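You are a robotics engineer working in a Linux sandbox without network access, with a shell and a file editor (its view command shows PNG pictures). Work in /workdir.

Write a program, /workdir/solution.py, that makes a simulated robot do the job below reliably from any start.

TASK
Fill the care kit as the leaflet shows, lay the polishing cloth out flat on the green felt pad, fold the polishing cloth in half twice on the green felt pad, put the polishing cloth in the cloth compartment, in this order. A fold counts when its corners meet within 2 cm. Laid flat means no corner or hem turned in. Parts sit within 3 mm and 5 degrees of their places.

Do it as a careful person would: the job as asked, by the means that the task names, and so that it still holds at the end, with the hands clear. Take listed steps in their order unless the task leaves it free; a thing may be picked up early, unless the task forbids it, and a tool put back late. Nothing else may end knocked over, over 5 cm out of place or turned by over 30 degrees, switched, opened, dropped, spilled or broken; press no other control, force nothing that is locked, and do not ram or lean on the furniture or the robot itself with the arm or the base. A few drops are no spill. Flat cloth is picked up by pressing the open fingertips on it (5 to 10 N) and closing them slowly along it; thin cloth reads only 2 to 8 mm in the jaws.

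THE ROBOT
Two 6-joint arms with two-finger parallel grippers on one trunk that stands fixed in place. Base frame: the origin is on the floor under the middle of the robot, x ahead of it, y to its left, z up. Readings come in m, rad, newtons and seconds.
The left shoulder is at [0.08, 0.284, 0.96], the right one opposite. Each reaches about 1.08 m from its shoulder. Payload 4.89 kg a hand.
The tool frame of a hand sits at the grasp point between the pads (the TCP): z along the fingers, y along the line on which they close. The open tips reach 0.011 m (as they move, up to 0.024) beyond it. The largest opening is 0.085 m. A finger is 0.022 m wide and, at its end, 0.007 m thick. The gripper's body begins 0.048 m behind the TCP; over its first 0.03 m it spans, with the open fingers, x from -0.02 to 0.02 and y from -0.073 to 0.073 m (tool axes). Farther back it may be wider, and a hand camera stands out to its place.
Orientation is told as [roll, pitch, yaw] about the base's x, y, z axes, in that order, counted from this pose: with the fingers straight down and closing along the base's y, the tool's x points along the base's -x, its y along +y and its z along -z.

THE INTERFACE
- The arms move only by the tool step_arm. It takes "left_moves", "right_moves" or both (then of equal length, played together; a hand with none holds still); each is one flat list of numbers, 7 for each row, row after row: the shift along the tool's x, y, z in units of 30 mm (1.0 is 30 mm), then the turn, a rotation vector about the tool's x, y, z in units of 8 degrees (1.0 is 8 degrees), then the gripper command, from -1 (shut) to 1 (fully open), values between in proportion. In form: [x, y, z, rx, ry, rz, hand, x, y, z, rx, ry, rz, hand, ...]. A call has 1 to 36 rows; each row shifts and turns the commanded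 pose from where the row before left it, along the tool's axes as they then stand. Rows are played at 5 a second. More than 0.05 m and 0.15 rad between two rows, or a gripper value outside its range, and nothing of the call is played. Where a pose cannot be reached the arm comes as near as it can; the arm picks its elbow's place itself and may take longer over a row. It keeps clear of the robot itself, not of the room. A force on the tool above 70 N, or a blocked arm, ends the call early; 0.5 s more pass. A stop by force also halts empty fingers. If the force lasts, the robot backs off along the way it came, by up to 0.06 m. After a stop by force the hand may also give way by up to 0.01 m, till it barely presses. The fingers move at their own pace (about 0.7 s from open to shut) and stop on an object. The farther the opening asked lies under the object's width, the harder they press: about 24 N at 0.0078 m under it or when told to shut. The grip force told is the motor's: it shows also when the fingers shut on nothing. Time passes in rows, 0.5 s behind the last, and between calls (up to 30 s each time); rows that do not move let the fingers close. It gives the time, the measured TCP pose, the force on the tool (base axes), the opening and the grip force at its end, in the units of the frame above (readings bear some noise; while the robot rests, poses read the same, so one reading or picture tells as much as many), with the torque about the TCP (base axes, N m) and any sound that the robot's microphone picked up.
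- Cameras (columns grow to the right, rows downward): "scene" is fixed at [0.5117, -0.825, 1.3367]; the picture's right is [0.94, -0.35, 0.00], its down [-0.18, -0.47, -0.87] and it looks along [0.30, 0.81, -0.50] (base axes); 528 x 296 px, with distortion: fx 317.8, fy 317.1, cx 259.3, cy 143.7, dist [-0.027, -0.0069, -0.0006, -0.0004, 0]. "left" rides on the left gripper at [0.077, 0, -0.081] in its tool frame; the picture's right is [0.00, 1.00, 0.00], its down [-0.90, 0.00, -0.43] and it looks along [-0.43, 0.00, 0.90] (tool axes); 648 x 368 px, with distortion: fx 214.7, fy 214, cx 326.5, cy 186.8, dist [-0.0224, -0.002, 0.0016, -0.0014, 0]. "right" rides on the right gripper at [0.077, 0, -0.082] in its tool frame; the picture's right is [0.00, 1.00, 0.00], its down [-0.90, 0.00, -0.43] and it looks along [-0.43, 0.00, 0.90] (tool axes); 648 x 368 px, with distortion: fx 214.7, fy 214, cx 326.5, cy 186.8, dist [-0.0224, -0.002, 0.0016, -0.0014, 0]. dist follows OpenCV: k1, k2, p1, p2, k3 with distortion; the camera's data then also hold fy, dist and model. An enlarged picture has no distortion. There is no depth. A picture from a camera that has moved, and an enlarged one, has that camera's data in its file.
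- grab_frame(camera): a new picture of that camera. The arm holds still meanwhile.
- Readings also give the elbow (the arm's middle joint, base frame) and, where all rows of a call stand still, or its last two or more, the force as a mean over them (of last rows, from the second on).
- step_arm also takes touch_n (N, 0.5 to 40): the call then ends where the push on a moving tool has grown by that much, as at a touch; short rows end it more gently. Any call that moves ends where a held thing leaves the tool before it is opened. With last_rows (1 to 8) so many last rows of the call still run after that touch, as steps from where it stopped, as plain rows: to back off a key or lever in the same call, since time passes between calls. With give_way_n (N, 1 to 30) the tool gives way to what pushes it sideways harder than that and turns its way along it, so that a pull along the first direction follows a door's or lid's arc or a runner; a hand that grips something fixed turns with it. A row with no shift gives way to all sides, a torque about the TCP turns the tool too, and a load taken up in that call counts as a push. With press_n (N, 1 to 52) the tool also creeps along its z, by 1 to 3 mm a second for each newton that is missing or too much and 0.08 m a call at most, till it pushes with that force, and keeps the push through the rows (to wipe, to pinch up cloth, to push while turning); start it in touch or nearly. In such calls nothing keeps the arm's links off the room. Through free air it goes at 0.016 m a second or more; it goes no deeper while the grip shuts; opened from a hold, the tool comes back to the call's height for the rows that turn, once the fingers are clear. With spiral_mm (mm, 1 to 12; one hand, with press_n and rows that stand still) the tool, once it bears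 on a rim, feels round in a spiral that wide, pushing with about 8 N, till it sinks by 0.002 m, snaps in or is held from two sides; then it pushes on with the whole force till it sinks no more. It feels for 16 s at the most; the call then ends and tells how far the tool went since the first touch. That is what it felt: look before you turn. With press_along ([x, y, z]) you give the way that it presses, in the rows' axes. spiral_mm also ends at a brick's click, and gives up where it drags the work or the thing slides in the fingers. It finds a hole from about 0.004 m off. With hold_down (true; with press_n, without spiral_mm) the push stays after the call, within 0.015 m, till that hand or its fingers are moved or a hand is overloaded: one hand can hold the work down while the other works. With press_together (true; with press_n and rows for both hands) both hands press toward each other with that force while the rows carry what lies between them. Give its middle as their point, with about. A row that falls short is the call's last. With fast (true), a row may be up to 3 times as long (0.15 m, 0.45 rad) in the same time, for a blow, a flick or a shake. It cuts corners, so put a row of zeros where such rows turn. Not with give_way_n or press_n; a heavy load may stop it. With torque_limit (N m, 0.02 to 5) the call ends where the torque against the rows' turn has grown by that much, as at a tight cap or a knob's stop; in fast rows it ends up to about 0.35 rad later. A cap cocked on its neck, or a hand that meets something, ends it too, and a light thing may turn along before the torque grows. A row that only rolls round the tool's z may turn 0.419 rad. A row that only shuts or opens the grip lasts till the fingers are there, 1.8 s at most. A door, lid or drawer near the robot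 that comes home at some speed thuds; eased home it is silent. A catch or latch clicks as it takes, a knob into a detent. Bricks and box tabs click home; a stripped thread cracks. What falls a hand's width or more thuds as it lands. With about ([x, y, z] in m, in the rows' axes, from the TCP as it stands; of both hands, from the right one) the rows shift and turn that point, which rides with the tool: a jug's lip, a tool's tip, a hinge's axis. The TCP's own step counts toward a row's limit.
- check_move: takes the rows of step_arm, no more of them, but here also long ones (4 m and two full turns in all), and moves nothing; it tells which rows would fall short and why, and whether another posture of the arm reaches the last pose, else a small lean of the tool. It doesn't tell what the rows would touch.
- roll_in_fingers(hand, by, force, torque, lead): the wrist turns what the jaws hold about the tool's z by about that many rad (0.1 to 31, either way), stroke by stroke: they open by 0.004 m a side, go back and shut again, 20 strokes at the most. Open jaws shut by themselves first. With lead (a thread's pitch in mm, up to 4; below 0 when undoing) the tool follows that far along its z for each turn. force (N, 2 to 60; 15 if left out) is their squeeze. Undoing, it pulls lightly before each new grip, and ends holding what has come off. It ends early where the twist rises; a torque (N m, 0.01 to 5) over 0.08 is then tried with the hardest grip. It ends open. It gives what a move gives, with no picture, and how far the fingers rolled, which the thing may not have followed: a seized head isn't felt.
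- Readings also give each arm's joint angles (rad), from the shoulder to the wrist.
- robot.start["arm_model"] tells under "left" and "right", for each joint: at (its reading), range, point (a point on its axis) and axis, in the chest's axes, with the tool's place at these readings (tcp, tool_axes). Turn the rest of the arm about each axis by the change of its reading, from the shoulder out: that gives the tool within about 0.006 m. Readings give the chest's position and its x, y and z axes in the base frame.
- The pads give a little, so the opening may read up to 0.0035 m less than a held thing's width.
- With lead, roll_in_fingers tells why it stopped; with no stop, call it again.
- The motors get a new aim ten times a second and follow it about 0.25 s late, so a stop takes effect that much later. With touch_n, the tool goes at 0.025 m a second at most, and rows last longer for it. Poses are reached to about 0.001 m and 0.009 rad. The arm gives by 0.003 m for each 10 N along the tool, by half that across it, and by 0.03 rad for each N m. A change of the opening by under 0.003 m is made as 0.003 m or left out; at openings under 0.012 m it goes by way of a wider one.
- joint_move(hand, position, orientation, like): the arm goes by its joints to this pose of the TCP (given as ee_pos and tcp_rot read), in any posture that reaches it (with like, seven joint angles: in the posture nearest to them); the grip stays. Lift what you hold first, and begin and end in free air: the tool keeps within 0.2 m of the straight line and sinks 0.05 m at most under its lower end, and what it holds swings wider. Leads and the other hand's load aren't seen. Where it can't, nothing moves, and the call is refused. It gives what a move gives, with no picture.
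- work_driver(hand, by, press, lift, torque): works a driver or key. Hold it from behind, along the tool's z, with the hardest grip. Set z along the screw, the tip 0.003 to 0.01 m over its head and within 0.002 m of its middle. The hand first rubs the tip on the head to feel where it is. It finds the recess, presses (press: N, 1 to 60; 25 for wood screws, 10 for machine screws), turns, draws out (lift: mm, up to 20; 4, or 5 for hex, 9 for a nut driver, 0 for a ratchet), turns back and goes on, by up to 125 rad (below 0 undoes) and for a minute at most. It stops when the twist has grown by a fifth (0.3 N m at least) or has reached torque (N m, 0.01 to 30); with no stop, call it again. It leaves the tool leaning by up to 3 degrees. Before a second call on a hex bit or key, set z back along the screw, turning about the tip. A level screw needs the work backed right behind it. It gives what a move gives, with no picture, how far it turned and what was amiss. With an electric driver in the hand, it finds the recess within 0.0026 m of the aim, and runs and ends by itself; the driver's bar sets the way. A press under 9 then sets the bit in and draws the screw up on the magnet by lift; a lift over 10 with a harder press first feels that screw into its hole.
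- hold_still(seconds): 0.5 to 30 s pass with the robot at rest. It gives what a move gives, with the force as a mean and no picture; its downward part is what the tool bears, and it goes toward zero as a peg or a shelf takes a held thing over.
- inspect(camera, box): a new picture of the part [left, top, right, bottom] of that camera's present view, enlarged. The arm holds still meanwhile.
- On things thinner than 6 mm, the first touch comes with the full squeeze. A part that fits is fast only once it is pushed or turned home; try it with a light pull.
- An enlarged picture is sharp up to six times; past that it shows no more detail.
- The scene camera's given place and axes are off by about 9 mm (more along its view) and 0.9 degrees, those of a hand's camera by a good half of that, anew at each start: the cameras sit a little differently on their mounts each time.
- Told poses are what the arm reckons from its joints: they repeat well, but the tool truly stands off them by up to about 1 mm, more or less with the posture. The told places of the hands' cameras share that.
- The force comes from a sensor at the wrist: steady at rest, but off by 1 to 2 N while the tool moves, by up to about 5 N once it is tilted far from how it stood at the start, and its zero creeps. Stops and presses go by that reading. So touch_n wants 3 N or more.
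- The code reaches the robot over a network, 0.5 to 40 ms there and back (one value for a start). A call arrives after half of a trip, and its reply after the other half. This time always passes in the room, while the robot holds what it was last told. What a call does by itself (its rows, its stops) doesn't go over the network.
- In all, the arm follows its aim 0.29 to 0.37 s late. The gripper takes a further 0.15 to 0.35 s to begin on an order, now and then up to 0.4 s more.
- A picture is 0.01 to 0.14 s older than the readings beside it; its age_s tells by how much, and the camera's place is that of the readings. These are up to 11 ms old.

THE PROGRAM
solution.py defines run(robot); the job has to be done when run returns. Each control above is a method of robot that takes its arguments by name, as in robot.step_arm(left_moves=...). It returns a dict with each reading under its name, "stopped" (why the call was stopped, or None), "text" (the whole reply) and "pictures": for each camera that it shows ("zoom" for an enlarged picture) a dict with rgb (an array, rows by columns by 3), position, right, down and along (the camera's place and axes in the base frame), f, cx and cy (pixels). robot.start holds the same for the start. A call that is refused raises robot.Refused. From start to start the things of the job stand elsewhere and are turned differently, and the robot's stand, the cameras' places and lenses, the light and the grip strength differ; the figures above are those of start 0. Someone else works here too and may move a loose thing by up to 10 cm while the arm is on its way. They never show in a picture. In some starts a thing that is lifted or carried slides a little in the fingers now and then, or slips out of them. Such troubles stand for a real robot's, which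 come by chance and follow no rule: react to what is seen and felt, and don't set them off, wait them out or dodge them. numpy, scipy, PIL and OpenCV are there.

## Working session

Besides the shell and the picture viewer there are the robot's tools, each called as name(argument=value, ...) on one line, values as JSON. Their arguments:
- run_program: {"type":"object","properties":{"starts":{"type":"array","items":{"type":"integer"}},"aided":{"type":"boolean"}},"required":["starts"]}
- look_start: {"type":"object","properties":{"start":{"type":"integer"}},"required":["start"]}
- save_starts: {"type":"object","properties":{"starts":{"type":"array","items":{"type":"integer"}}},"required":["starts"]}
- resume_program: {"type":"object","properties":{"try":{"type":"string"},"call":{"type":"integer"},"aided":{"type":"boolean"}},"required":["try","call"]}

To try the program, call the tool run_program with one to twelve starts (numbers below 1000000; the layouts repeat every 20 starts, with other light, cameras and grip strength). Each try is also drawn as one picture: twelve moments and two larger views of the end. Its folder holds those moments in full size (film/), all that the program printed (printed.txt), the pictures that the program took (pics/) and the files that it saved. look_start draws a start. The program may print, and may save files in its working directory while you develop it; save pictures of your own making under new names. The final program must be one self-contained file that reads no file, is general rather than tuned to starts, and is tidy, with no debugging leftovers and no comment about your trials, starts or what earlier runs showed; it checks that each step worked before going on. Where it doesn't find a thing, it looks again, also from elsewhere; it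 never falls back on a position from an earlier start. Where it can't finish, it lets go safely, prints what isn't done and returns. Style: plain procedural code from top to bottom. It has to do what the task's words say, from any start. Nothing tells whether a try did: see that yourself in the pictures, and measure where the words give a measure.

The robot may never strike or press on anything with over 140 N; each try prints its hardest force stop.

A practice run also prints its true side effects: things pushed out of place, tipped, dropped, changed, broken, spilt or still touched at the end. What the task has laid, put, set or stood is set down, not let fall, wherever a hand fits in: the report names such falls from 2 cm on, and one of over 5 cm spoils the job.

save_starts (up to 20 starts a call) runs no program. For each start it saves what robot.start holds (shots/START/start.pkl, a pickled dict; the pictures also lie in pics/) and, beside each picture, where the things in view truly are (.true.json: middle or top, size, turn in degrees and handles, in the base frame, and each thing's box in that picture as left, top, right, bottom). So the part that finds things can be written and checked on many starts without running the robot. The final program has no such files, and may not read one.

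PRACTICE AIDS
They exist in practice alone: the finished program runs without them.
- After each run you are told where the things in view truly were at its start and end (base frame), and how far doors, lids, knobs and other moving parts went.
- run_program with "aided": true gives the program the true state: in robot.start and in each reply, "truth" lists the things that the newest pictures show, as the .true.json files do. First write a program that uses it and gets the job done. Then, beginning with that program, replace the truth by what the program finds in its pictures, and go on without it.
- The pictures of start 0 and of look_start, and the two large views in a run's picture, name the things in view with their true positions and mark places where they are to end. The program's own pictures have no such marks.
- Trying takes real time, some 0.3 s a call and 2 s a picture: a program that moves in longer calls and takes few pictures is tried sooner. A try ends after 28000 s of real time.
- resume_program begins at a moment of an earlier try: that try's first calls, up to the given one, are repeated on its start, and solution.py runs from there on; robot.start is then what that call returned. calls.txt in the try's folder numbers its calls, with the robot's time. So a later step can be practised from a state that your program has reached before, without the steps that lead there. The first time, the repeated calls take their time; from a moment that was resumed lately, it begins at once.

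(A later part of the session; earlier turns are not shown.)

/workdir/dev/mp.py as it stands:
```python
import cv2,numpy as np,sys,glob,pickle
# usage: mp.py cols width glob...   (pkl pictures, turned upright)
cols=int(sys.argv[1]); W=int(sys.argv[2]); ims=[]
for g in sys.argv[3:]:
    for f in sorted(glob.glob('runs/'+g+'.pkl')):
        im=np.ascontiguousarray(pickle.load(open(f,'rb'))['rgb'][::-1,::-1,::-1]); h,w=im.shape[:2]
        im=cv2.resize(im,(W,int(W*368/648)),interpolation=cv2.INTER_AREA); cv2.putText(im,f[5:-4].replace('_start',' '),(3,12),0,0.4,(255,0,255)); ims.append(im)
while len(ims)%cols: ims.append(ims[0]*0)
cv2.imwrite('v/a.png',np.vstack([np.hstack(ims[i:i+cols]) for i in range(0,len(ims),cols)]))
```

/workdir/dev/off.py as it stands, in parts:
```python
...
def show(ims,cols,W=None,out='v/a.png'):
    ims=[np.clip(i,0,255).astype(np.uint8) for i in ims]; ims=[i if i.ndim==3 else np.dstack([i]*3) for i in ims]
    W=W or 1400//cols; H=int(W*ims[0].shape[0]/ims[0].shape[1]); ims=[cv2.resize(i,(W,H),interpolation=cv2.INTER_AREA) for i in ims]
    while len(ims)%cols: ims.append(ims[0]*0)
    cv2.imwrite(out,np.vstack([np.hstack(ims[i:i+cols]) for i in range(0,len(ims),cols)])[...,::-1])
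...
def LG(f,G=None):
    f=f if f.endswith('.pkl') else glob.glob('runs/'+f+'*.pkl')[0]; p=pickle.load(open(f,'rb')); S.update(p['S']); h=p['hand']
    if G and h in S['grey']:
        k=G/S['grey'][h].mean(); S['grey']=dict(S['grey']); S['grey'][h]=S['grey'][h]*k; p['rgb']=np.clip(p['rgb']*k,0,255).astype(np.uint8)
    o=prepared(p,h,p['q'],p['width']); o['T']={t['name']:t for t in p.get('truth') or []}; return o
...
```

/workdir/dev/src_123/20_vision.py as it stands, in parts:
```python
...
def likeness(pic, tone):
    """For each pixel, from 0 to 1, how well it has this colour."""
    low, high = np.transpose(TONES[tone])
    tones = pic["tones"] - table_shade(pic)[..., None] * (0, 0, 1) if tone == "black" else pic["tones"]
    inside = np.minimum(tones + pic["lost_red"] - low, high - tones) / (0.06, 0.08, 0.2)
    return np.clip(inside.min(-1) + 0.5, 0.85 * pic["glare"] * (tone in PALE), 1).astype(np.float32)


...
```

```bash
cd /workdir; sed -n 1,104p src/30_find.py; sed -n 138,314p src/30_find.py
```

```text
# ---------------------------------------------------------------- the pad, the tray and the parts

PAD_SIZE = (0.346, 0.346, 0.003)
TRAY_SIZE = (0.202, 0.342, 0.034)
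TRAY_FLOOR = 0.006
TRAY_PLATE = 0.022
TRAY_WALL = 0.006
COMPARTMENT = vec(0, 0.07, TRAY_FLOOR)
TRAY_BAYS = (((0, 0.07), (0.19, 0.19)), ((0, -0.098), (0.19, 0.134)))
PLAY = 0.002

# The parts in the leaflet's order. size: diameter or sides; shape: heights with the share of that size
# there; shown: the rings of that shape that bear its colour; tone: that colour, and the heights at
# which to look for it; hold: height of the fingertips on the part; width: what the jaws close on;
# waist: where along its height it is taken if it lies on its side.
STICK = dict(size=0.018, shape=((0, 1), (0.052, 1), (0.062, 0.67)), shown=(0, 1, 2),
             levels=(0.010, 0.020, 0.030, 0.040, 0.050), hold=0.034, width=0.018, waist=0.031)
PARTS = {
    "wax tin": dict(size=0.056, shape=((0, 1), (0.023, 1), (0.030, 1)), shown=(1, 2),
                    tone="lacquer", levels=(0.030,), hold=0.019, width=0.056, waist=0.018, seam=0.021),
    "cork block": dict(size=(0.080, 0.050), shape=((0, 1), (0.030, 1)), shown=(0, 1),
                       tone="cork", levels=(0.030,), hold=0.019, width=0.050),
    "wax brush": dict(size=0.044, shape=((0, 1), (0.021, 1), (0.032, 1), (0.036, 0.64), (0.060, 0.64)), shown=(1, 2),
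                      tone="beech", levels=(0.022, 0.032), hold=0.041, width=0.028, waist=0.024),
    "oil bottle": dict(size=0.034, shape=((0, 1), (0.061, 1), (0.075, 0.62), (0.091, 0.62)), shown=(0, 1),
                       tone="brown", levels=(0.056, 0.064), hold=0.040, width=0.034, waist=0.035),
    "red wax stick": dict(STICK, tone="red"),
    "yellow wax stick": dict(STICK, tone="yellow"),
    "black wax stick": dict(STICK, tone="black"),
}

# For each colour, how well a part has to stand out, and the mix of red, green and blue that shows its edge.
LEAST_MATCH = {"lacquer": 0.29, "yellow": 0.12, "cork": 0.42, "beech": 0.32, "brown": 0.2, "red": 0.24, "black": 0.15}
EDGE_MIX = {"lacquer": (1, 0, -0.6), "yellow": (1, 0, -0.6), "cork": (1, 0, -0.6), "beech": (1, 0, -0.6),
            "brown": (2, 0, -1.7), "red": (2, -2, 0), "black": (-0.6, -0.6, -0.6), "on pine": (0, 0, -1)}

# The pockets in the tray's own frame.
POCKETS = {
    "wax tin": (0.058, -0.070), "cork block": (-0.030, -0.068), "wax brush": (0.060, -0.135),
    "oil bottle": (0.004, -0.135), "red wax stick": (-0.076, -0.151),
    "yellow wax stick": (-0.076, -0.113), "black wax stick": (-0.043, -0.132),
}


def height_of(name):
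    return PARTS[name]["shape"][-1][0]


def outline(size, z, centre=(0, 0)):
    if np.size(size) == 1:
        return circle_edges(centre, size, z, 32)
    return rectangle_edges(centre, size, z, spacing=0.006)


def pad_model(pic, place):
    return [(mix(pic, -1, 1, 0), *block_outline(pic, place, PAD_SIZE), 0.08)]


def tray_model(pic, place):
    """The tray's outline where it is plain to see, the inner edges of its rims and its empty pockets."""
    wood = mix(pic, 0, 0, 1.1)
    points, normals = block_outline(pic, place, TRAY_SIZE)
    toward = (pic["eye"] - place[:3]) @ turn(place[3]) - points
    side_face = TRAY_SIZE[2] * (toward * normals).sum(1) / toward[:, 2]
    plain = (side_face < 0.0005) | (side_face > 0.012)
    edges = [(wood, points[plain], normals[plain], 0.3)]
    edges += [(-wood, *rectangle_edges(centre, size, TRAY_SIZE[2]), 0.15) for centre, size in TRAY_BAYS]
    for name, centre in POCKETS.items():
        if name not in S["packed"]:
            edges.append((-wood, *outline(np.add(PARTS[name]["size"], PLAY), TRAY_PLATE, centre), 0.09))
    return edges


def find_pad(pic, table):
    """The pad's place, from one picture; its known size tells the table's height."""
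    centre, cell = pic["eye"][:2] + (0.2, 0), 0.004
    for _ in range(2):
        plan = plan_view([pic], "felt", centre, 0.6, [table], cell, unseen=0.35)
        score, spot, yaw = best_match(plan, centre, cell, PAD_SIZE[:2], np.radians(range(-30, 31, 3)), 0.03)
        if score < 0.45:
            return None
        place, met = fit_edges([pic], vec(*spot, table, yaw), pad_model, (0.02, 0.01, 0.005), (0, 1, 2, 3))
        table = place[2]
    return place if met > 0.35 else None


def table_ends(pics, start, way, across, gap):
    """How far the table's top goes on from a point, along lines that lie side by side.

    What hides the top for less than the gap (mm) is taken for a thing that stands on it.
    """
    ahead = np.arange(0.008, 0.6, 0.001)
    lines = start + across[:, None, None] * np.cross(UP, way) + ahead[None, :, None] * way
    ends = []
    for pic in pics:
        seen = sample(pic, pic["free"], lines) > 0.99
        top = seen & (sample(pic, likeness(pic, "table"), lines) > 0.5)
        beyond = ndimage.binary_opening(seen & ~top, np.ones((1, 5)))
        room = ndimage.binary_opening(~top, np.ones((1, gap)), border_value=1)
        edge = (beyond & room)[:, 1:] & top[:, :-1]
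        ends += list(ahead[1:][edge.argmax(1)][edge.any(1)])
    return np.median(ends) if len(ends) > 8 else None


            blot(pic, pic["free"], points)
    return pics


def tray_points(margin=0.0):
    half = np.divide(TRAY_SIZE, 2) + margin
    return placed(S["tray"], box_corners((-half[0], -half[1], 0), (half[0], half[1], TRAY_SIZE[2])))


def foot_height(spot):
    on_pad = np.abs((at_height(spot, 0) - S["pad"][:3]) @ turn(S["pad"][3]))[:2].max() < PAD_SIZE[0] / 2
    return S["table"] + on_pad * PAD_SIZE[2]


def tray_height(name, place):
    """Height of the floor in which a part stands on the tray, or else of the walls on which it lies."""
    local = ((part_points(name, place) - S["tray"][:3]) @ turn(S["tray"][3]))[:, :2]
    for (centre, size), floor in zip(TRAY_BAYS, (TRAY_FLOOR, TRAY_PLATE)):
        if (np.abs(local - centre) < np.divide(size, 2) + 0.002).all():
            return S["table"] + floor
    return S["table"] + TRAY_SIZE[2]


def on_tray(place):
    return place[2] > S["table"] + PAD_SIZE[2] + 0.001


def on_bench(points):
    """Which points lie on the part of the table where loose parts can be."""
    x, y = points[..., 0], points[..., 1]
    return (x > S["edge"]) & (x < S["tray"][0] + 0.15) & (y > S["end"]) & (y < S["pad"][1] + PAD_SIZE[1] / 2)


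def match_part(pics, name, centre, half, cell=0.002, foot=None):
    """The best place near a point for an upright part, and how well it stands out. In the tray, give its foot's height."""
    part = PARTS[name]
    span = half + np.max(part["size"])
    slim = np.max(part["size"]) < 0.02
    heights = (foot or S["table"]) + vec(*part["levels"])
    tone = part["tone"].replace("black", "shiny black") if foot else part["tone"]
    plan = plan_view(pics, tone, centre, span, heights, cell, strict=slim)
    cells = grid(centre, span, 0, cell)
    allowed = (np.abs(cells[..., :2] - centre[:2]).max(-1) <= half) & on_bench(cells)
    yaws = [0.0] if np.size(part["size"]) == 1 else np.radians(range(-90, 90, 6))
    score, spot, yaw = best_match(plan, centre, cell, part["size"], yaws, 0.008, allowed)
    return score, None if spot is None else vec(*spot, foot or foot_height(spot), yaw)


def part_model(name):
    points, normals = part_rings(name, PARTS[name]["shown"])

    def model(pic, place):
        pixels = project(pic, placed(place, points))
        hull = ConvexHull(pixels).equations
        depth = -(pixels @ hull[:, :2].T + hull[:, 2]).max(1)
        on_outline = depth < 0.0002 * pic["focal"][0] / np.linalg.norm(place[:3] - pic["eye"])
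        image = mix(pic, *EDGE_MIX["on pine" if on_tray(place) else PARTS[name]["tone"]])
        return [(image, points[on_outline], normals[on_outline], 0.15)]
    return model


def fit_part(pic, name, place):
    """An upright part's place by its outline, which is tried at several distances from the camera."""
    free = (0, 1) if np.size(PARTS[name]["size"]) == 1 else (0, 1, 3)
    away = np.r_[unit(place[:2] - pic["eye"][:2]), 0, 0]
    fits = [fit_edges([pic], place + by * away, part_model(name), (0.006, 0.003, 0.002), free)
            for by in (0, -0.008, 0.008, -0.016, 0.016)]
    return max(fits, key=lambda fit: fit[1])


def pocket_place(name):
    return vec(*placed(S["tray"], vec(*POCKETS[name], TRAY_FLOOR)), S["tray"][3])


def packed_shapes(margin=0.003):
    return [part_points(name, pocket_place(name), margin) for name in S["packed"]]


def loose_shapes(but=None, margin=0.003):
    return [part_points(name, place, margin) for name, place in S["loose"].items() if name != but]


def other_things(name):
    """What to mask out when looking for a part; for a black one also the shadows round the others' feet."""
    shapes = [tray_points(0.003)] + packed_shapes() + loose_shapes(name)
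    if PARTS[name]["tone"] == "black":
        wide = [tray_points(0.012)] + loose_shapes(name, 0.012)
        shapes += [points[points[:, 2] < points[:, 2].min() + 0.005] for points in wide]
    return shapes


def spot_parts(pics, centre, half):
    """Note where the loose parts stand, the large ones first so that they are not taken for small ones."""
    S["loose"] = {}
    for name in sorted(PARTS, key=lambda name: -np.max(PARTS[name]["size"])):
        if name not in S["packed"]:
            score, place = match_part(without(pics, other_things(name)), name, centre, half)
            if score > LEAST_MATCH[PARTS[name]["tone"]]:
                S["loose"][name] = place


def parts_unmoved(pic):
    """Refine the places of the loose parts in a picture. False if one of them has gone from its place."""
    unmoved = True
    for name, place in S["loose"].items():
        masked = without([pic], other_things(name))[0]
        if sample(masked, masked["free"], part_points(name, place)[None]).mean() > 0.6:
            score, found = match_part([masked], name, place, 0.03, 0.001)
            if score > 0.8 * LEAST_MATCH[PARTS[name]["tone"]]:
                S["loose"][name] = found
            else:
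                unmoved = False
    return unmoved


def match_lying(pics, name, centre, half):
    """The best place near a point for a part that lies on its side, and how well it stands out there."""
    part, cell = PARTS[name], 0.002
    cells = grid(centre, half, S["table"] + part["size"] / 2, cell)
    wide, long = int((part["size"] + 0.02) / cell), int((part["size"] + height_of(name) + 0.02) / cell)
    shown, count = 0.0, 0
    for pic in pics:
        seen = (sample(pic, pic["free"], cells) > 0.99) & on_bench(cells)
        plan = sample(pic, mix(pic, *EDGE_MIX[part["tone"]]), cells)
        ground = np.max([ndimage.grey_opening(np.where(seen, plan, unseen), size)
                         for size, unseen in (((wide, wide), 9), ((1, long), -9), ((long, 1), -9))], 0)
        shown, count = shown + seen * np.clip((plan - ground) / 0.6, 0, 1), count + seen
    score, spot, yaw = best_match(ndimage.grey_closing(shown / np.maximum(count, 1), 5), centre, cell,
                                  (height_of(name), part["size"]), np.radians(range(0, 180, 6)), 0.008)
    return score, vec(*spot, foot_height(spot), yaw)


def lying_edges(name):
    """Points and normals of a lying part's flanks and of the upper halves of its rings; x is toward its top."""
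    heights, shares = np.transpose(PARTS[name]["shape"])
    radius = PARTS[name]["size"] / 2
    edges = [((x, side * radius * np.interp(x, heights, shares), 0), (0, side, 0))
             for x in np.arange(0.002, heights[-1], 0.002) for side in (1, -1)]
    edges += [((x, radius * share * np.sin(a), radius * share * np.cos(a)), (1 if x else -1, 0, 0))
              for x, share in zip(heights, shares) for a in np.linspace(-1.2, 1.2, 9)]
    points, normals = np.swapaxes(edges, 0, 1)
    return points + (-heights[-1] / 2, 0, radius), normals


def seam_depth(pic, name, place):
    """How dark the line is at which a lying part's lid should begin."""
    if "seam" not in PARTS[name]:
        return 0.0
    radius, seam = PARTS[name]["size"] / 2, PARTS[name]["seam"] - height_of(name) / 2
    lines = np.array([[(seam + x, radius * np.sin(a), radius * (1 + np.cos(a))) for x in np.linspace(-0.002, 0.002, 21)]
                      for a in np.linspace(-1.2, 1.2, 15)])
    profile = np.median(sample(pic, pic["tones"], placed(place, lines))[..., 2], 0)
    return (ndimage.grey_closing(profile, 11) - profile).max()


def fit_lying(pic, name, place):
    """A lying part's place, with the yaw toward its top, and the share of its edges that were met.

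    Edges that are much fainter than its flanks are taken for those of its shadow.
    """
    image, (points, normals) = mix(pic, *EDGE_MIX[PARTS[name]["tone"]]), lying_edges(name)

    def fit(start, least, reaches):
        return fit_edges([pic], start, lambda *_: [(image, points, normals, least)], reaches)

    fits = []
    for yaw in (place[3], place[3] + np.pi):
        rough = fit(vec(*place[:3], yaw), 0.15, (0.008, 0.005, 0.003))[0]
        falls = snap(pic, image, placed(rough, points), normals @ turn(rough[3]).T, 0.002)[1]
        least = np.clip(0.7 * np.median(falls), 0.15, 0.35)
        fits += [fit(rough + np.r_[by * heading(rough[3]), 0], least, (0.002, 0.002)) for by in np.linspace(-0.018, 0.018, 13)]
    place, met = max(fits, key=lambda found: found[1] + seam_depth(pic, name, found[0]))
    tone = PARTS[name]["tone"].replace("black", "shiny black")
    coloured = sample(pic, likeness(pic, tone), placed(place, points - 0.0015 * normals)[None]).mean()
    return place, met * (coloured > 0.08)
```

```bash
cd /workdir; ls runs/124_start414/*.pkl | tail -22 | xargs -n1 basename | tr '\n' ' '; echo; ls runs/124_start415/*.pkl | tail -14 | xargs -n1 basename| tr '\n' ' '; grep -n "#6[0-3] \|#5[5-9] \|#4[0-6] " runs/124_start414/log.txt | cut -c1-190; grep -n "= \|! " runs/124_start413/log.txt | tail -9 | cut -c1-200
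```

```text
019_overview.pkl 020_pick_part.pkl 021_sight_tray.pkl 022_overview.pkl 023_overview.pkl 024_overview.pkl 025_pick_part.pkl 026_sight_tray.pkl 027_overview.pkl 028_overview.pkl 029_overview.pkl 030_pick_part.pkl 031_sight_tray.pkl 032_overview.pkl 033_overview.pkl 034_overview.pkl 035_pick_part.pkl 036_sight_tray.pkl 037_overview.pkl 038_overview.pkl 039_overview.pkl 040_pick_part.pkl 
062_overview.pkl 063_overview.pkl 064_sight_lying.pkl 065_look_down.pkl 066_look_down.pkl 067_pick_part.pkl 068_sight_tray.pkl 069_overview.pkl 070_overview.pkl 071_overview.pkl 072_sight_lying.pkl 073_look_down.pkl 074_look_down.pkl 075_pick_part.pkl 54:#40 t=56.8 pack_part/pick_part r q=[0.6622, -0.1255, 0.7788, -0.386, 0.0046, -0.0019] F=[-0.1, 0.7, -0.1] w=0.0704  
55:#41 t=58.4 pack_part/pick_part r q=[0.6613, -0.1249, 0.7555, -0.386, -0.0013, 0.0048] F=[0.3, 0.1, 0.2] w=0.0704  
56:#42 t=60.4 pick_part/set_grip r q=[0.6613, -0.1248, 0.7555, -0.386, -0.002, 0.003] F=[0.4, 0.2, 0.0] w=0.0499  
57:#43 t=61.6 carry_part/<genexpr> r q=[0.6609, -0.1246, 0.805, -0.386, 0.0019, 0.0046] F=[0.3, 0.7, -0.6] w=0.0392 stopped in row 3 (right hand): the held thing left the tool; the commanded
58:#44 t=62.4 pack_part/lower_onto r q=[0.6609, -0.1246, 0.8049, -0.386, 0.0019, 0.0046] F=[0.4, 0.9, -0.7] w=0.0  
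59:#45 t=65.8 pack_part/lower_onto r q=[0.6613, -0.1247, 0.7699, -0.386, -0.0037, -0.0039] F=[0.1, 0.3, 1.1] w=0.0 stopped in row 15 (right hand): the force on the tool changed by as much as
60:#46 t=67.6 pack_part/set_grip r q=[0.6615, -0.1246, 0.7699, -0.386, -0.0061, -0.0018] F=[0.2, 0.1, 0.1] w=0.0557  
70:#55 PIC 019_overview right
73:#56 t=80.1 pack_part/pick_part r q=[0.6624, -0.1364, 0.8581, -0.518, -0.002, -0.0035] F=[0.3, 0.3, -0.5] w=0.0704  
74:#57 PIC 020_pick_part right
76:#58 t=81.3 pack_part/pick_part r q=[0.6605, -0.1315, 0.7792, -0.572, -0.0028, -0.0006] F=[0.3, 0.1, 0.3] w=0.0704  
77:#59 t=82.9 pack_part/pick_part r q=[0.6611, -0.1324, 0.755, -0.572, -0.0028, -0.0006] F=[0.4, 1.4, 0.4] w=0.0704  
78:#60 t=84.9 pick_part/set_grip r q=[0.6614, -0.1325, 0.7548, -0.572, 0.001, 0.0053] F=[0.3, 0.6, 0.1] w=0.0499  
79:#61 t=86.1 carry_part/<genexpr> r q=[0.6614, -0.1325, 0.8052, -0.572, 0.0005, 0.0044] F=[0.2, 0.4, -0.9] w=0.0499  
80:#62 t=88.3 carry_part/<genexpr> r q=[0.8201, -0.3231, 0.806, -0.049, -0.0029, 0.0021] F=[-0.1, 0.5, 0.2] w=0.0156 stopped in row 9 (right hand): the held thing left the tool; the commande
81:#63 t=89.1 carry_part/<genexpr> r q=[0.8201, -0.3234, 0.8099, -0.049, -0.003, 0.0001] F=[0.0, 0.4, -0.5] w=0.0  
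185:   = kit 235 probes 1311111 worst 2
233:   = flat True draws 1 strokes 3 ((0.752, 0.99), [289, 291, 295, 296, 413, 415])
242:   = pinch True [0.0022, 0.0022]
261:   = strip True [0.273, 0.15] 0.977 (0.754, [[0, 3, 1], [-3, 0, 5], [-292, -4, -14], 'max', 6])
266:   = hem True [0.0022, 0.0022]
288:   = packet True [0.15, 0.152] 0.949 (0.759, [[0, 3, 0], [1, 0, -1], [8, 2, 2], 'max', 10])
303:   = slid 0.015 [[-1, 3, 0], [-2, -1, -1], [18, 3, 2], 'max', 19]
308:   = crease 0.006999999999999999 0.0058
317:   = end True [[-2, 1, -3], [-14, 4, 0], [-12, -8, -2], 'max', 21]
```

```bash
cd /workdir; python3 dev/mp.py 3 500 '124_start414/037*' '124_start414/038*' '124_start414/040*' '124_start415/070*' '124_start415/071*' '124_start415/074*' '124_start413/*ironed' '124_start413/*overhang*' '124_start413/05[0-9]_look*'; ls runs/124_start413/*.pkl | tail -9; sed -n 261,317p runs/124_start413/log.txt | cut -c1-170 | grep -v "^#2[0-9][0-9] t.*follow_hem r" | tail -42
```

```text
runs/124_start413/038_look_down.pkl
runs/124_start413/039_far_hem.pkl
runs/124_start413/040_look_down.pkl
runs/124_start413/041_far_hem.pkl
runs/124_start413/042_look_down.pkl
runs/124_start413/043_look_down.pkl
runs/124_start413/044__ironed.pkl
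runs/124_start413/045_overhang_at.pkl
runs/124_start413/046_look_down.pkl
#199 t=375.6 fold_again/follow_hem r q=[0.8421, 0.0226, 0.8717, 1.595, -0.0098, 0.4049] F=[-0.6, -0.8, -0.7] w=0.0299  
#200 t=379.5 fold_cloth/park r q=[0.595, -0.3851, 0.99, 0.004, -0.002, -0.0] F=[-0.1, 0.0, 0.0] w=0.0299  
#201 t=381.3 fold_cloth/sweep_corners l q=[0.8277, 0.1675, 0.782, -1.084, -0.0023, 0.0044] F=[0.2, 1.0, 0.6] w=0.0  
#202 t=384.4 fold_cloth/sweep_corners l q=[0.8863, 0.1984, 0.7822, -1.083, -0.0016, -0.0076] F=[-0.1, 0.3, 1.0] w=0.0  
#203 t=386.1 fold_cloth/sweep_corners l q=[0.8454, 0.1503, 0.7822, -0.44, 0.0013, 0.0027] F=[0.3, -0.2, 0.9] w=0.0  
#204 t=389.2 fold_cloth/sweep_corners l q=[0.8738, 0.2087, 0.782, -0.442, 0.0009, 0.0018] F=[0.3, 0.0, 0.1] w=0.0  
#205 t=390.3 sight_folded/park r q=[0.594, -0.385, 0.9898, 0.004, 0.002, 0.005] F=[-0.4, -0.7, 0.4] w=0.0299  
#206 t=392.0 sight_folded/look_down l q=[0.7744, 0.1302, 0.9595, -0.0, 0.0, 0.004] F=[0.1, 1.3, 0.9] w=0.0  
#207 PIC 042_look_down left
   cloth ([[0.863, 0.185, 0.744], [0.863, 0.182, 0.744], [0.871, 0.186, 0.747], [0.872, 0.186, 0.746]], 0.759, 0.26) [1, 3, 9, 9, 9, 10]
   corners [[0.871, 0.185], [0.729, 0.184], [0.734, 0.034], [0.879, 0.042]] blunt 0.013 area 0.251
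STATE packet 207
   = packet True [0.15, 0.152] 0.949 (0.759, [[0, 3, 0], [1, 0, -1], [8, 2, 2], 'max', 10])
#208 t=394.8 stow_cloth/park l q=[0.5924, 0.4753, 0.9883, 0.005, 0.0, -0.005] F=[0.0, 0.6, -0.1] w=0.0  
#209 t=397.3 view_tray/look_down r q=[0.8741, -0.1995, 0.929, -0.005, 0.004, -0.003] F=[-0.3, -0.1, 0.0] w=0.0  
#210 PIC 043_look_down right
   tray True [0.8629, -0.2682, 0.7393, -0.0011] [('care kit tray', [0.862, -0.269, 0.757], -90.0)]
#211 t=400.4 slide_to_edge/draw_to_edge r q=[0.7314, 0.109, 0.7708, 0.028, 0.0021, -0.0019] F=[-0.3, -0.1, 0.3] w=0.04  
#212 t=403.5 slide_to_edge/draw_to_edge r q=[0.7442, 0.1091, 0.7458, 0.035, -0.0021, 0.0019] F=[0.6, 0.0, 1.4] w=0.04  
#213 t=404.6 slide_to_edge/draw_to_edge r q=[0.7444, 0.1092, 0.7449, 0.035, -0.0021, 0.0019] F=[0.4, -0.7, 5.3] w=0.04  
#214 PIC 044__ironed right
#215 t=410.3 slide_to_edge/draw_to_edge r q=[0.5996, 0.1088, 0.7427, -0.003, 0.0, 0.0] F=[1.2, 0.8, 3.1] w=0.04  
#216 t=411.9 slide_to_edge/draw_to_edge r q=[0.5871, 0.1093, 0.7417, 0.003, -0.001, 0.005] F=[1.4, 0.4, 6.8] w=0.04  
#217 t=413.2 slide_to_edge/draw_to_edge r q=[0.5865, 0.1087, 0.7784, 0.005, 0.0, -0.002] F=[-0.1, 0.0, 0.1] w=0.04  
#218 t=414.3 take_packet/overhang_at r q=[0.6581, 0.1086, 0.8089, -0.004, -0.002, -0.002] F=[0.0, 0.5, -0.4] w=0.04  
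#219 PIC 045_overhang_at right
   cloth ([[0.709, 0.185, 0.744], [0.71, 0.182, 0.744], [0.728, 0.187, 0.746], [0.726, 0.186, 0.745]], 0.755, 0.26) [2, 3, 17, 17, 19, 19]
   = slid 0.015 [[-1, 3, 0], [-2, -1, -1], [18, 3, 2], 'max', 19]
#221 t=419.7 take_packet/grasp_crease r q=[0.5954, 0.1091, 0.7399, -1.5717, 1.199, 0.0002] F=[-0.6, 0.8, -1.5] w=0.0479  
#222 t=422.7 grasp_crease/work_jaws r q=[0.5865, 0.1093, 0.7419, -1.5697, 1.201, 0.0026] F=[0.9, 1.2, -1.4] w=0.0101  
#223 t=424.0 clamped/set_grip r q=[0.5865, 0.1093, 0.7419, -1.5697, 1.201, 0.0026] F=[0.7, 1.2, -1.2] w=0.0158  
#224 t=425.7 clamped/set_grip r q=[0.5864, 0.1093, 0.7419, -1.5697, 1.201, 0.0026] F=[0.6, 1.0, -1.3] w=0.0058  
   = crease 0.006999999999999999 0.0058
#225 t=432.1 stow_cloth/lay_in_compartment r q=[0.6921, -0.1974, 0.9267, -1.574, 0.496, -0.0016] F=[-0.1, 0.8, -1.0] w=0.0061  
#226 t=435.0 stow_cloth/lay_in_compartment r q=[0.7832, -0.1984, 0.8657, -1.5724, 0.405, 0.0014] F=[-0.3, 0.6, -1.0] w=0.0061  
#227 t=438.3 stow_cloth/lay_in_compartment r q=[0.9211, -0.1987, 0.7632, -1.5735, 0.201, -0.0056] F=[-0.8, 0.2, -0.7] w=0.0061  
#228 t=441.2 stow_cloth/lay_in_compartment r q=[0.9293, -0.1988, 0.8628, -1.5735, 0.201, -0.0056] F=[0.6, -0.1, -1.0] w=0.022  
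#229 t=444.5 view_tray/look_down r q=[0.8742, -0.1985, 0.9299, 0.003, -0.0, 0.004] F=[0.2, -0.2, 0.0] w=0.0  
#230 PIC 046_look_down right
   tray True [0.8631, -0.2684, 0.7393, -0.0013] [('care kit tray', [0.862, -0.269, 0.757], -90.0)]
   cloth ([[0.807, -0.127, 0.747], [0.809, -0.128, 0.75], [0.803, -0.137, 0.747], [0.789, -0.133, 0.747]], 0.766, 0.28) [4, 11, 11, 15, 19, 21]
   = end True [[-2, 1, -3], [-14, 4, 0], [-12, -8, -2], 'max', 21]
```

View /workdir/v/a.png

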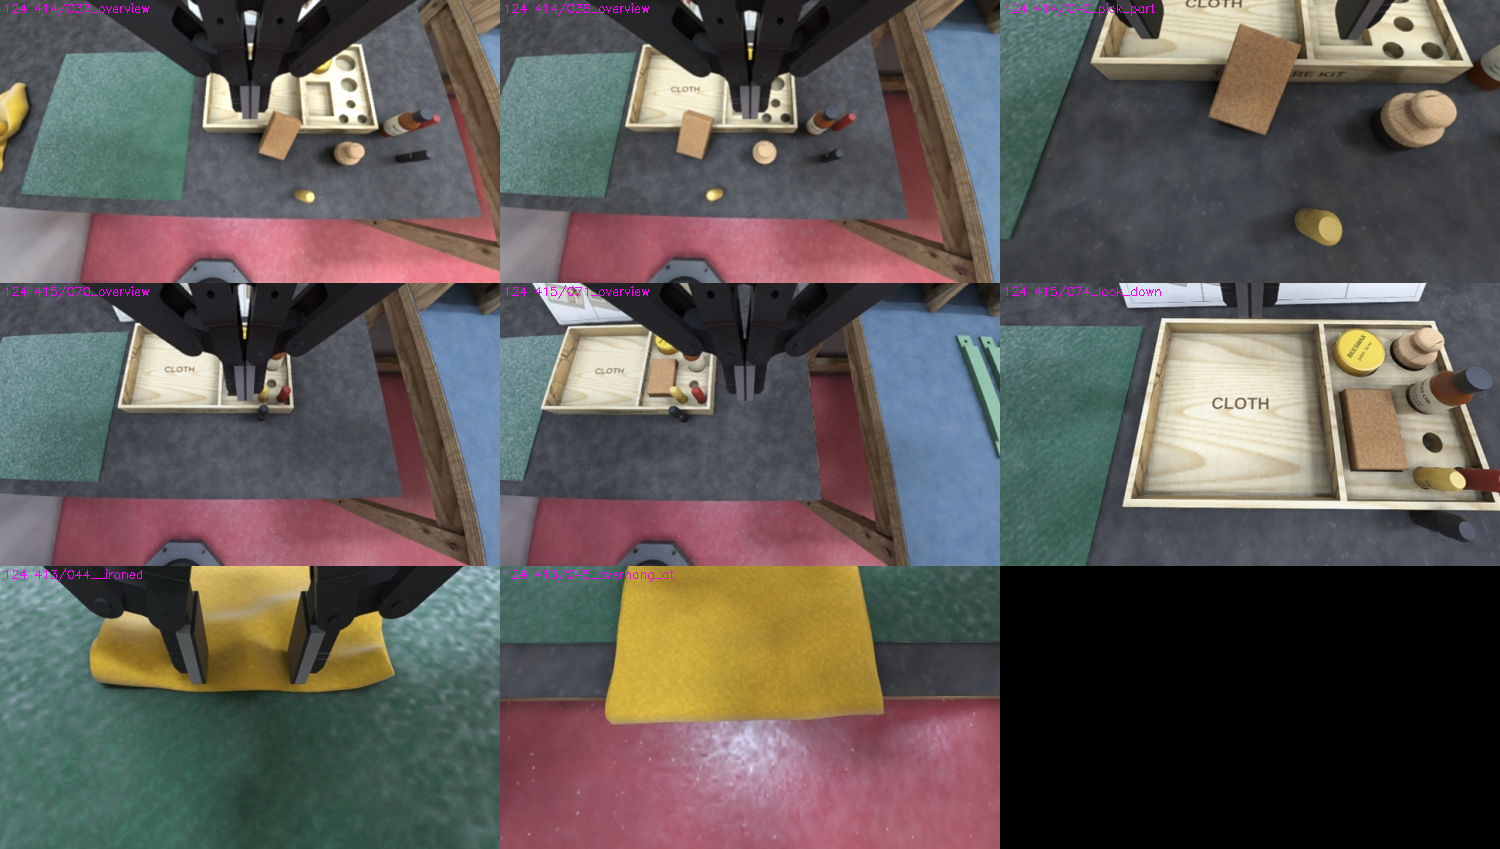

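```bash
cd /workdir; sed -n 1,143p src/20_vision.py; sed -n 162,242p src/20_vision.py; cat dev/off.py
```

```text
# ---------------------------------------------------------------- pictures and geometry

# How far a hand camera may sit off its told place (m) and axes (rad).
MOUNT_SPREAD = vec(0.003, 0.003, 0.008, 0.006, 0.006, 0.006)

# Colours as ranges of log(red / green), log(green / blue) and log(brightness), against the table's grey.
TONES = {
    "felt": ((-2.0, -0.13), (-0.1, 0.6), (-1.0, 2.0)),
    "pine": ((-0.04, 0.22), (0.10, 0.50), (0.45, 3.0)),
    "beech": ((0.06, 0.32), (0.17, 0.48), (0.55, 3.0)),
    "cork": ((0.17, 0.42), (0.27, 0.48), (0.45, 3.0)),
    "lacquer": ((-0.10, 0.185), (0.35, 3.0), (0.3, 3.0)),
    "yellow": ((-0.10, 0.30), (0.43, 3.0), (0.15, 3.0)),
    "brown": ((0.28, 1.00), (0.33, 2.0), (-0.3, 0.80)),
    "red": ((0.50, 2.00), (-0.02, 0.40), (-0.2, 2.0)),
    "black": ((-0.20, 0.25), (-0.20, 0.28), (-4.0, -0.48)),
    "shiny black": ((-0.30, 0.25), (-0.40, 0.12), (-4.0, 0.45)),
    "cloth": ((0.02, 0.45), (0.28, 3.0), (-0.9, 3.0)),
    "cloth on pine": ((-0.05, 0.45), (0.48, 3.0), (-0.9, 3.0)),
    "table": ((-0.10, 0.12), (-0.10, 0.12), (-0.9, 0.45)),
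}

# The colours that may be behind a patch that is burnt out to white.
PALE = ("beech", "cork", "lacquer")


def aimed(pic, mount):
    """The picture with its camera's place and axes corrected by a mount error."""
    axes = np.column_stack([pic["right"], pic["down"], pic["along"]])
    focal = vec(pic["f"], pic.get("fy", pic["f"]))
    return dict(pic, eye=pic["position"] + axes @ mount[:3], focal=focal,
                axes=axes @ Rotation.from_rotvec(mount[3:]).as_matrix())


def distorted(pic, xy):
    k1, k2, p1, p2, k3 = pic.get("dist", (0, 0, 0, 0, 0))
    x, y = xy[..., 0], xy[..., 1]
    r2 = np.minimum(x * x + y * y, 4.0)
    k = 1 + r2 * (k1 + r2 * (k2 + r2 * k3))
    return np.stack([x * k + 2 * p1 * x * y + p2 * (r2 + 2 * x * x),
                     y * k + 2 * p2 * x * y + p1 * (r2 + 2 * y * y)], -1)


def project(pic, points):
    local = (points - pic["eye"]) @ pic["axes"]
    xy = local[..., :2] / np.maximum(local[..., 2:], 1e-3)
    return distorted(pic, xy) * pic["focal"] + (pic["cx"], pic["cy"])


def rays(pic, pixels):
    seen = (np.asarray(pixels, float) - (pic["cx"], pic["cy"])) / pic["focal"]
    xy = seen
    for _ in range(6):
        xy = xy + seen - distorted(pic, xy)
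    return np.concatenate([xy, np.ones_like(xy[..., :1])], -1) @ pic["axes"].T


def on_level(pic, pixels, z):
    """Where the lines of sight through these pixels meet the height z."""
    ray = rays(pic, pixels)
    return pic["eye"] + ray * ((z - pic["eye"][2]) / np.minimum(ray[..., 2], -1e-3))[..., None]


def sample(pic, image, points):
    pixels = project(pic, points).astype(np.float32)
    flat = pixels.reshape(-1, pixels.shape[-2], 2)
    values = cv2.remap(image, flat[..., 0], flat[..., 1], cv2.INTER_LINEAR)
    return values.reshape(pixels.shape[:-1] + image.shape[2:])


def grid(centre, half, z, cell):
    """Points of a level square; rows run along x and columns along y."""
    steps = np.arange(-round(half / cell), round(half / cell) + 1) * cell
    x, y = np.meshgrid(centre[0] + steps, centre[1] + steps, indexing="ij")
    return np.stack([x, y, np.full_like(x, z)], -1)


def box_corners(low, high):
    return np.array([(x, y, z) for x in (low[0], high[0]) for y in (low[1], high[1]) for z in (low[2], high[2])])


def blot(pic, mask, points):
    pixels = np.clip(project(pic, points), -5000, 5000)
    cv2.fillConvexPoly(mask, cv2.convexHull(np.round(pixels).astype(np.int32)), 0)


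def table_grey(pixels):
    """The table's colour as a camera shows it. A warm or cool cast leaves green midway between red and blue."""
    red, green, blue = np.log(pixels).T
    grey = np.median(pixels[np.abs(green - (red + blue) / 2) < 0.08], 0)
    for _ in range(2):
        shares = pixels / grey
        plain = (np.ptp(shares, axis=1) < 0.3 * shares.mean(1)) & (shares[:, 1] < 1.12 * shares[:, 0])
        grey = np.median(pixels[plain], 0)
    return grey


def prepared(pic, hand, q, width):
    """A hand camera's picture, with its colours balanced and a mask of what the fingers leave free."""
    pic = aimed(pic, S["mount"][hand])
    free = np.ones(pic["rgb"].shape[:2], np.float32)
    for low, high in finger_boxes(width):
        for side in (1, -1):
            corners = box_corners(np.subtract(low, 0.003), np.add(high, 0.003)) * (1, side, 1)
            blot(pic, free, q[:3] + corners @ tool_axes(q).T)
    colour = cv2.GaussianBlur(pic["rgb"].astype(np.float32), (0, 0), 0.7) + 4
    light = colour.mean(-1)
    dim = (free > 0) & (light > 30) & (light < 140)
    if hand not in S["grey"]:
        S["grey"][hand] = table_grey(colour[dim])
    relative = np.log(colour / S["grey"][hand])
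    tones = np.dstack([relative[..., 0] - relative[..., 1], relative[..., 1] - relative[..., 2], relative.max(-1)])
    plain = dim & (np.abs(tones[..., :2]).max(-1) < 0.08)
    level = np.median(tones[..., 2][plain]) if plain.mean() > 0.03 else 0.0
    tones[..., 2] -= level
    burnt_out = colour[..., :2] > 250
    tones[..., :2] = np.where(burnt_out, np.maximum(tones[..., :2], (0.08, 0.14)), tones[..., :2])
    lost_red = (burnt_out[..., :1] & ~burnt_out[..., 1:]) * np.float32((0.15, 0, 0))
    balanced = np.exp(relative - level).astype(np.float32)
    return dict(pic, free=free, tones=tones.astype(np.float32), lost_red=lost_red, glare=burnt_out.all(-1),
                balanced=balanced, hand=hand)


def table_shade(pic):
    """How much brighter the table is round each pixel than it is on the whole."""
    hues, light = pic["tones"][::4, ::4, :2], pic["tones"][::4, ::4, 2]
    plain = (np.abs(hues).max(-1) < 0.12) * (np.abs(light - 0.1) < 0.6) * pic["free"][::4, ::4]
    total, share = (ndimage.gaussian_filter(layer, 0.023 * pic["f"]) for layer in (plain * light, plain))
    return cv2.resize(total / (share + 0.02), pic["free"].shape[::-1])


def likeness(pic, tone):
    """For each pixel, from 0 to 1, how well it has this colour."""
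    low, high = np.transpose(TONES[tone])
    tones = pic["tones"] - table_shade(pic)[..., None] * (0, 0, 1) if tone == "black" else pic["tones"]
    inside = np.minimum(tones + pic["lost_red"] - low, high - tones) / (0.06, 0.08, 0.2)
    return np.clip(inside.min(-1) + 0.5, 0.85 * pic["glare"] * (tone in PALE), 1).astype(np.float32)


def mix(pic, red, green, blue):
    return pic["balanced"] @ np.float32((red, green, blue))


def plan_view(pics, tone, centre, half, heights, cell, unseen=0.0, strict=False):
    """Map of where a colour stands at these heights; if strict, in every picture that sees the place."""
    least, total, count = 1.0, 0.0, 0
    for pic in pics:
        image = np.dstack([likeness(pic, tone) * pic["free"], pic["free"]])
        layer = np.mean([sample(pic, image, grid(centre, half, z, cell)) for z in heights], 0)
        seen = layer[..., 1] > 0.45
        share = layer[..., 0] / np.maximum(layer[..., 1], 0.85)
        least, total, count = np.minimum(least, np.where(seen, share, 1)), total + seen * share, count + seen
    mean = total / np.maximum(count, 1)
    return np.where(count > 0, (least + mean) / 2 * (count / len(pics)) ** 0.6 if strict else mean, unseen)


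def best_match(plan, centre, cell, size, yaws, border, allowed=None):
    """Where a disc (size: diameter) or rectangle (size: two sides) stands out best on a map."""
    reach = int((np.linalg.norm(size) / 2 + border) / cell) + 2
    local = grid((0, 0), reach * cell, 0, cell)
    best = (-1.0, None, 0.0)
    for yaw in yaws:
        if np.size(size) == 1:
            beyond = np.linalg.norm(local, axis=-1) - size / 2
        else:
            beyond = (np.abs(local @ turn(yaw))[..., :2] - np.divide(size, 2)).max(-1)
        inside, ring = beyond < 0, (beyond > 0) & (beyond < border)
        kernel = (inside / inside.sum() - ring / ring.sum()).astype(np.float32)
        score = cv2.filter2D(plan.astype(np.float32), -1, kernel, borderType=cv2.BORDER_CONSTANT)
        if allowed is not None:
            score[~allowed] = -1
        index = np.unravel_index(score.argmax(), score.shape)
        if score[index] > best[0]:
            best = (float(score[index]), centre[:2] + (vec(*index) - plan.shape[0] // 2) * cell, yaw)
    return best


def snap(pic, image, points, normals, reach):
    """Along each normal, the offset at which the image falls most steeply, and by how much."""
    offsets = np.linspace(-reach, reach, 41)
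    lines = points[:, None] + offsets[None, :, None] * normals[:, None]
    profile = sample(pic, image, lines)
    pixel = np.linalg.norm(points - pic["eye"], axis=1).mean() / pic["focal"][0]
    slope = -ndimage.gaussian_filter1d(profile, max(1.0, 0.7 * pixel / (reach / 20)), order=1, mode="nearest")
    best = np.clip(slope.argmax(1), 1, 39)
    index = np.arange(len(points))
    before, peak, after = slope[index, best - 1], slope[index, best], slope[index, best + 1]
    fine = np.clip(0.5 * (before - after) / np.minimum(before - 2 * peak + after, -1e-9), -1, 1)
    span = int(np.clip(2.5 * pixel / (reach / 20), 4, 15))
    fall = profile[index, np.maximum(best - span, 0)] - profile[index, np.minimum(best + span, 40)]
    usable = (sample(pic, pic["free"], lines).min(1) > 0.99) & (best > 1) & (best < 39)
    return offsets[best] + fine * reach / 20, np.where(usable, fall, 0.0)


def rectangle_edges(centre, size, z, spacing=0.008, margin=0.004):
    """Points along a level rectangle, with their outward normals."""
    points, normals = [], []
    for k in range(4):
        out, along = heading(k * QUARTER), heading((k + 1) * QUARTER)
        half = size[(k + 1) % 2] / 2 - margin
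        for t in np.linspace(-half, half, int(2 * half / spacing) + 2):
            points.append(at_height(centre, z) + out * size[k % 2] / 2 + along * t)
            normals.append(out)
    return np.array(points), np.array(normals)


def circle_edges(centre, diameter, z, count=24):
    normals = np.array([heading(a) for a in np.arange(count) * 2 * np.pi / count])
    return at_height(centre, z) + normals * diameter / 2, normals


def placed(place, points):
    """Points of a thing that stands at place = [x, y, z, yaw], in the base frame."""
    return place[:3] + points @ turn(place[3]).T


def block_outline(pic, place, size, spacing=0.008):
    """The edges of a block that stand out against the table: its top's far ones and its foot's near ones."""
    points, normals = rectangle_edges((0, 0), size, size[2], spacing)
    facing = ((pic["eye"] - placed(place, points)) * (normals @ turn(place[3]).T)).sum(1) > 0
    points[facing, 2] = 0
    return points, normals


import sys,glob,pickle,os
for f in sorted(glob.glob('/workdir/src/*.py')): exec(compile(open(f).read(),f,'exec'))
np.set_printoptions(precision=4,suppress=True,linewidth=200)
S["grey"]={}; S["mount"]={h:np.zeros(6) for h in HANDS}
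def L(d,n):
    p=pickle.load(open(f'{d}/{n}.pkl','rb')); return prepared(p,p['hand'],p['q'],p['width'])
def TR(d):
    s=int(d.split('start')[1])%20; import json; T={}
    for f in glob.glob(f'/workdir/shots/{s}/pics/*.true.json'): T.update({t['name']:t for t in json.load(open(f))['things']})
    for f in glob.glob(d+'/p_*.pkl'): T.update({t['name']:t for t in pickle.load(open(f,'rb'))['truth'] or []})
    return T
def show(ims,cols,W=None,out='v/a.png'):
    ims=[np.clip(i,0,255).astype(np.uint8) for i in ims]; ims=[i if i.ndim==3 else np.dstack([i]*3) for i in ims]
    W=W or 1400//cols; H=int(W*ims[0].shape[0]/ims[0].shape[1]); ims=[cv2.resize(i,(W,H),interpolation=cv2.INTER_AREA) for i in ims]
    while len(ims)%cols: ims.append(ims[0]*0)
    cv2.imwrite(out,np.vstack([np.hstack(ims[i:i+cols]) for i in range(0,len(ims),cols)])[...,::-1])
def tv(pic,c,half,z,cell=0.001,image=None):
    return np.ascontiguousarray(sample(pic,pic['rgb'] if image is None else image,grid(c,half,z,cell))[::-1,::-1])
DS=sorted(glob.glob('runs/03[23]_start*'))
def LS(f):
    f=glob.glob('runs/'+f+'*.pkl')[0]; p=pickle.load(open(f,'rb')); S.update(p['S']); o=prepared(p,p['hand'],p['q'],p['width']); o['T']={t['name']:t for t in p.get('truth') or []}; return o
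def LG(f,G=None):
    f=f if f.endswith('.pkl') else glob.glob('runs/'+f+'*.pkl')[0]; p=pickle.load(open(f,'rb')); S.update(p['S']); h=p['hand']
    if G and h in S['grey']:
        k=G/S['grey'][h].mean(); S['grey']=dict(S['grey']); S['grey'][h]=S['grey'][h]*k; p['rgb']=np.clip(p['rgb']*k,0,255).astype(np.uint8)
    o=prepared(p,h,p['q'],p['width']); o['T']={t['name']:t for t in p.get('truth') or []}; return o
def LH(f,G=None,gam=1.35):
    p=pickle.load(open(f,'rb')); S.update(p['S']); h=p['hand']
    if G and h in S['grey'] and S['grey'][h].mean()<G-8:
        g=S['grey'][h]; gam=1+(gam-1)*min(1,(G-g.mean())/45); S['grey']=dict(S['grey']); S['grey'][h]=g*G/g.mean()
        p['rgb']=np.clip(S['grey'][h]*((p['rgb']+4.0)/g)**gam-4,0,255).astype(np.uint8)
    o=prepared(p,h,p['q'],p['width']); o['T']={t['name']:t for t in p.get('truth') or []}; return o
```

```bash
cd /workdir; cat > dev/lk.py <<'E'
exec(open('dev/off.py').read())
ims=[]
for f in sys.argv[1:]:
    p=LG(f); r=lambda i: np.ascontiguousarray(i[::-1,::-1])
    ims+=[r(p['rgb'])]+[r(likeness(p,t)*255) for t in ('lacquer','cork','beech','brown','red','yellow','shiny black')]
show(ims,4,380)
E
python3 dev/lk.py 124_start415/074 124_start414/040 124_start413/043
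```

```text
(no output)
```

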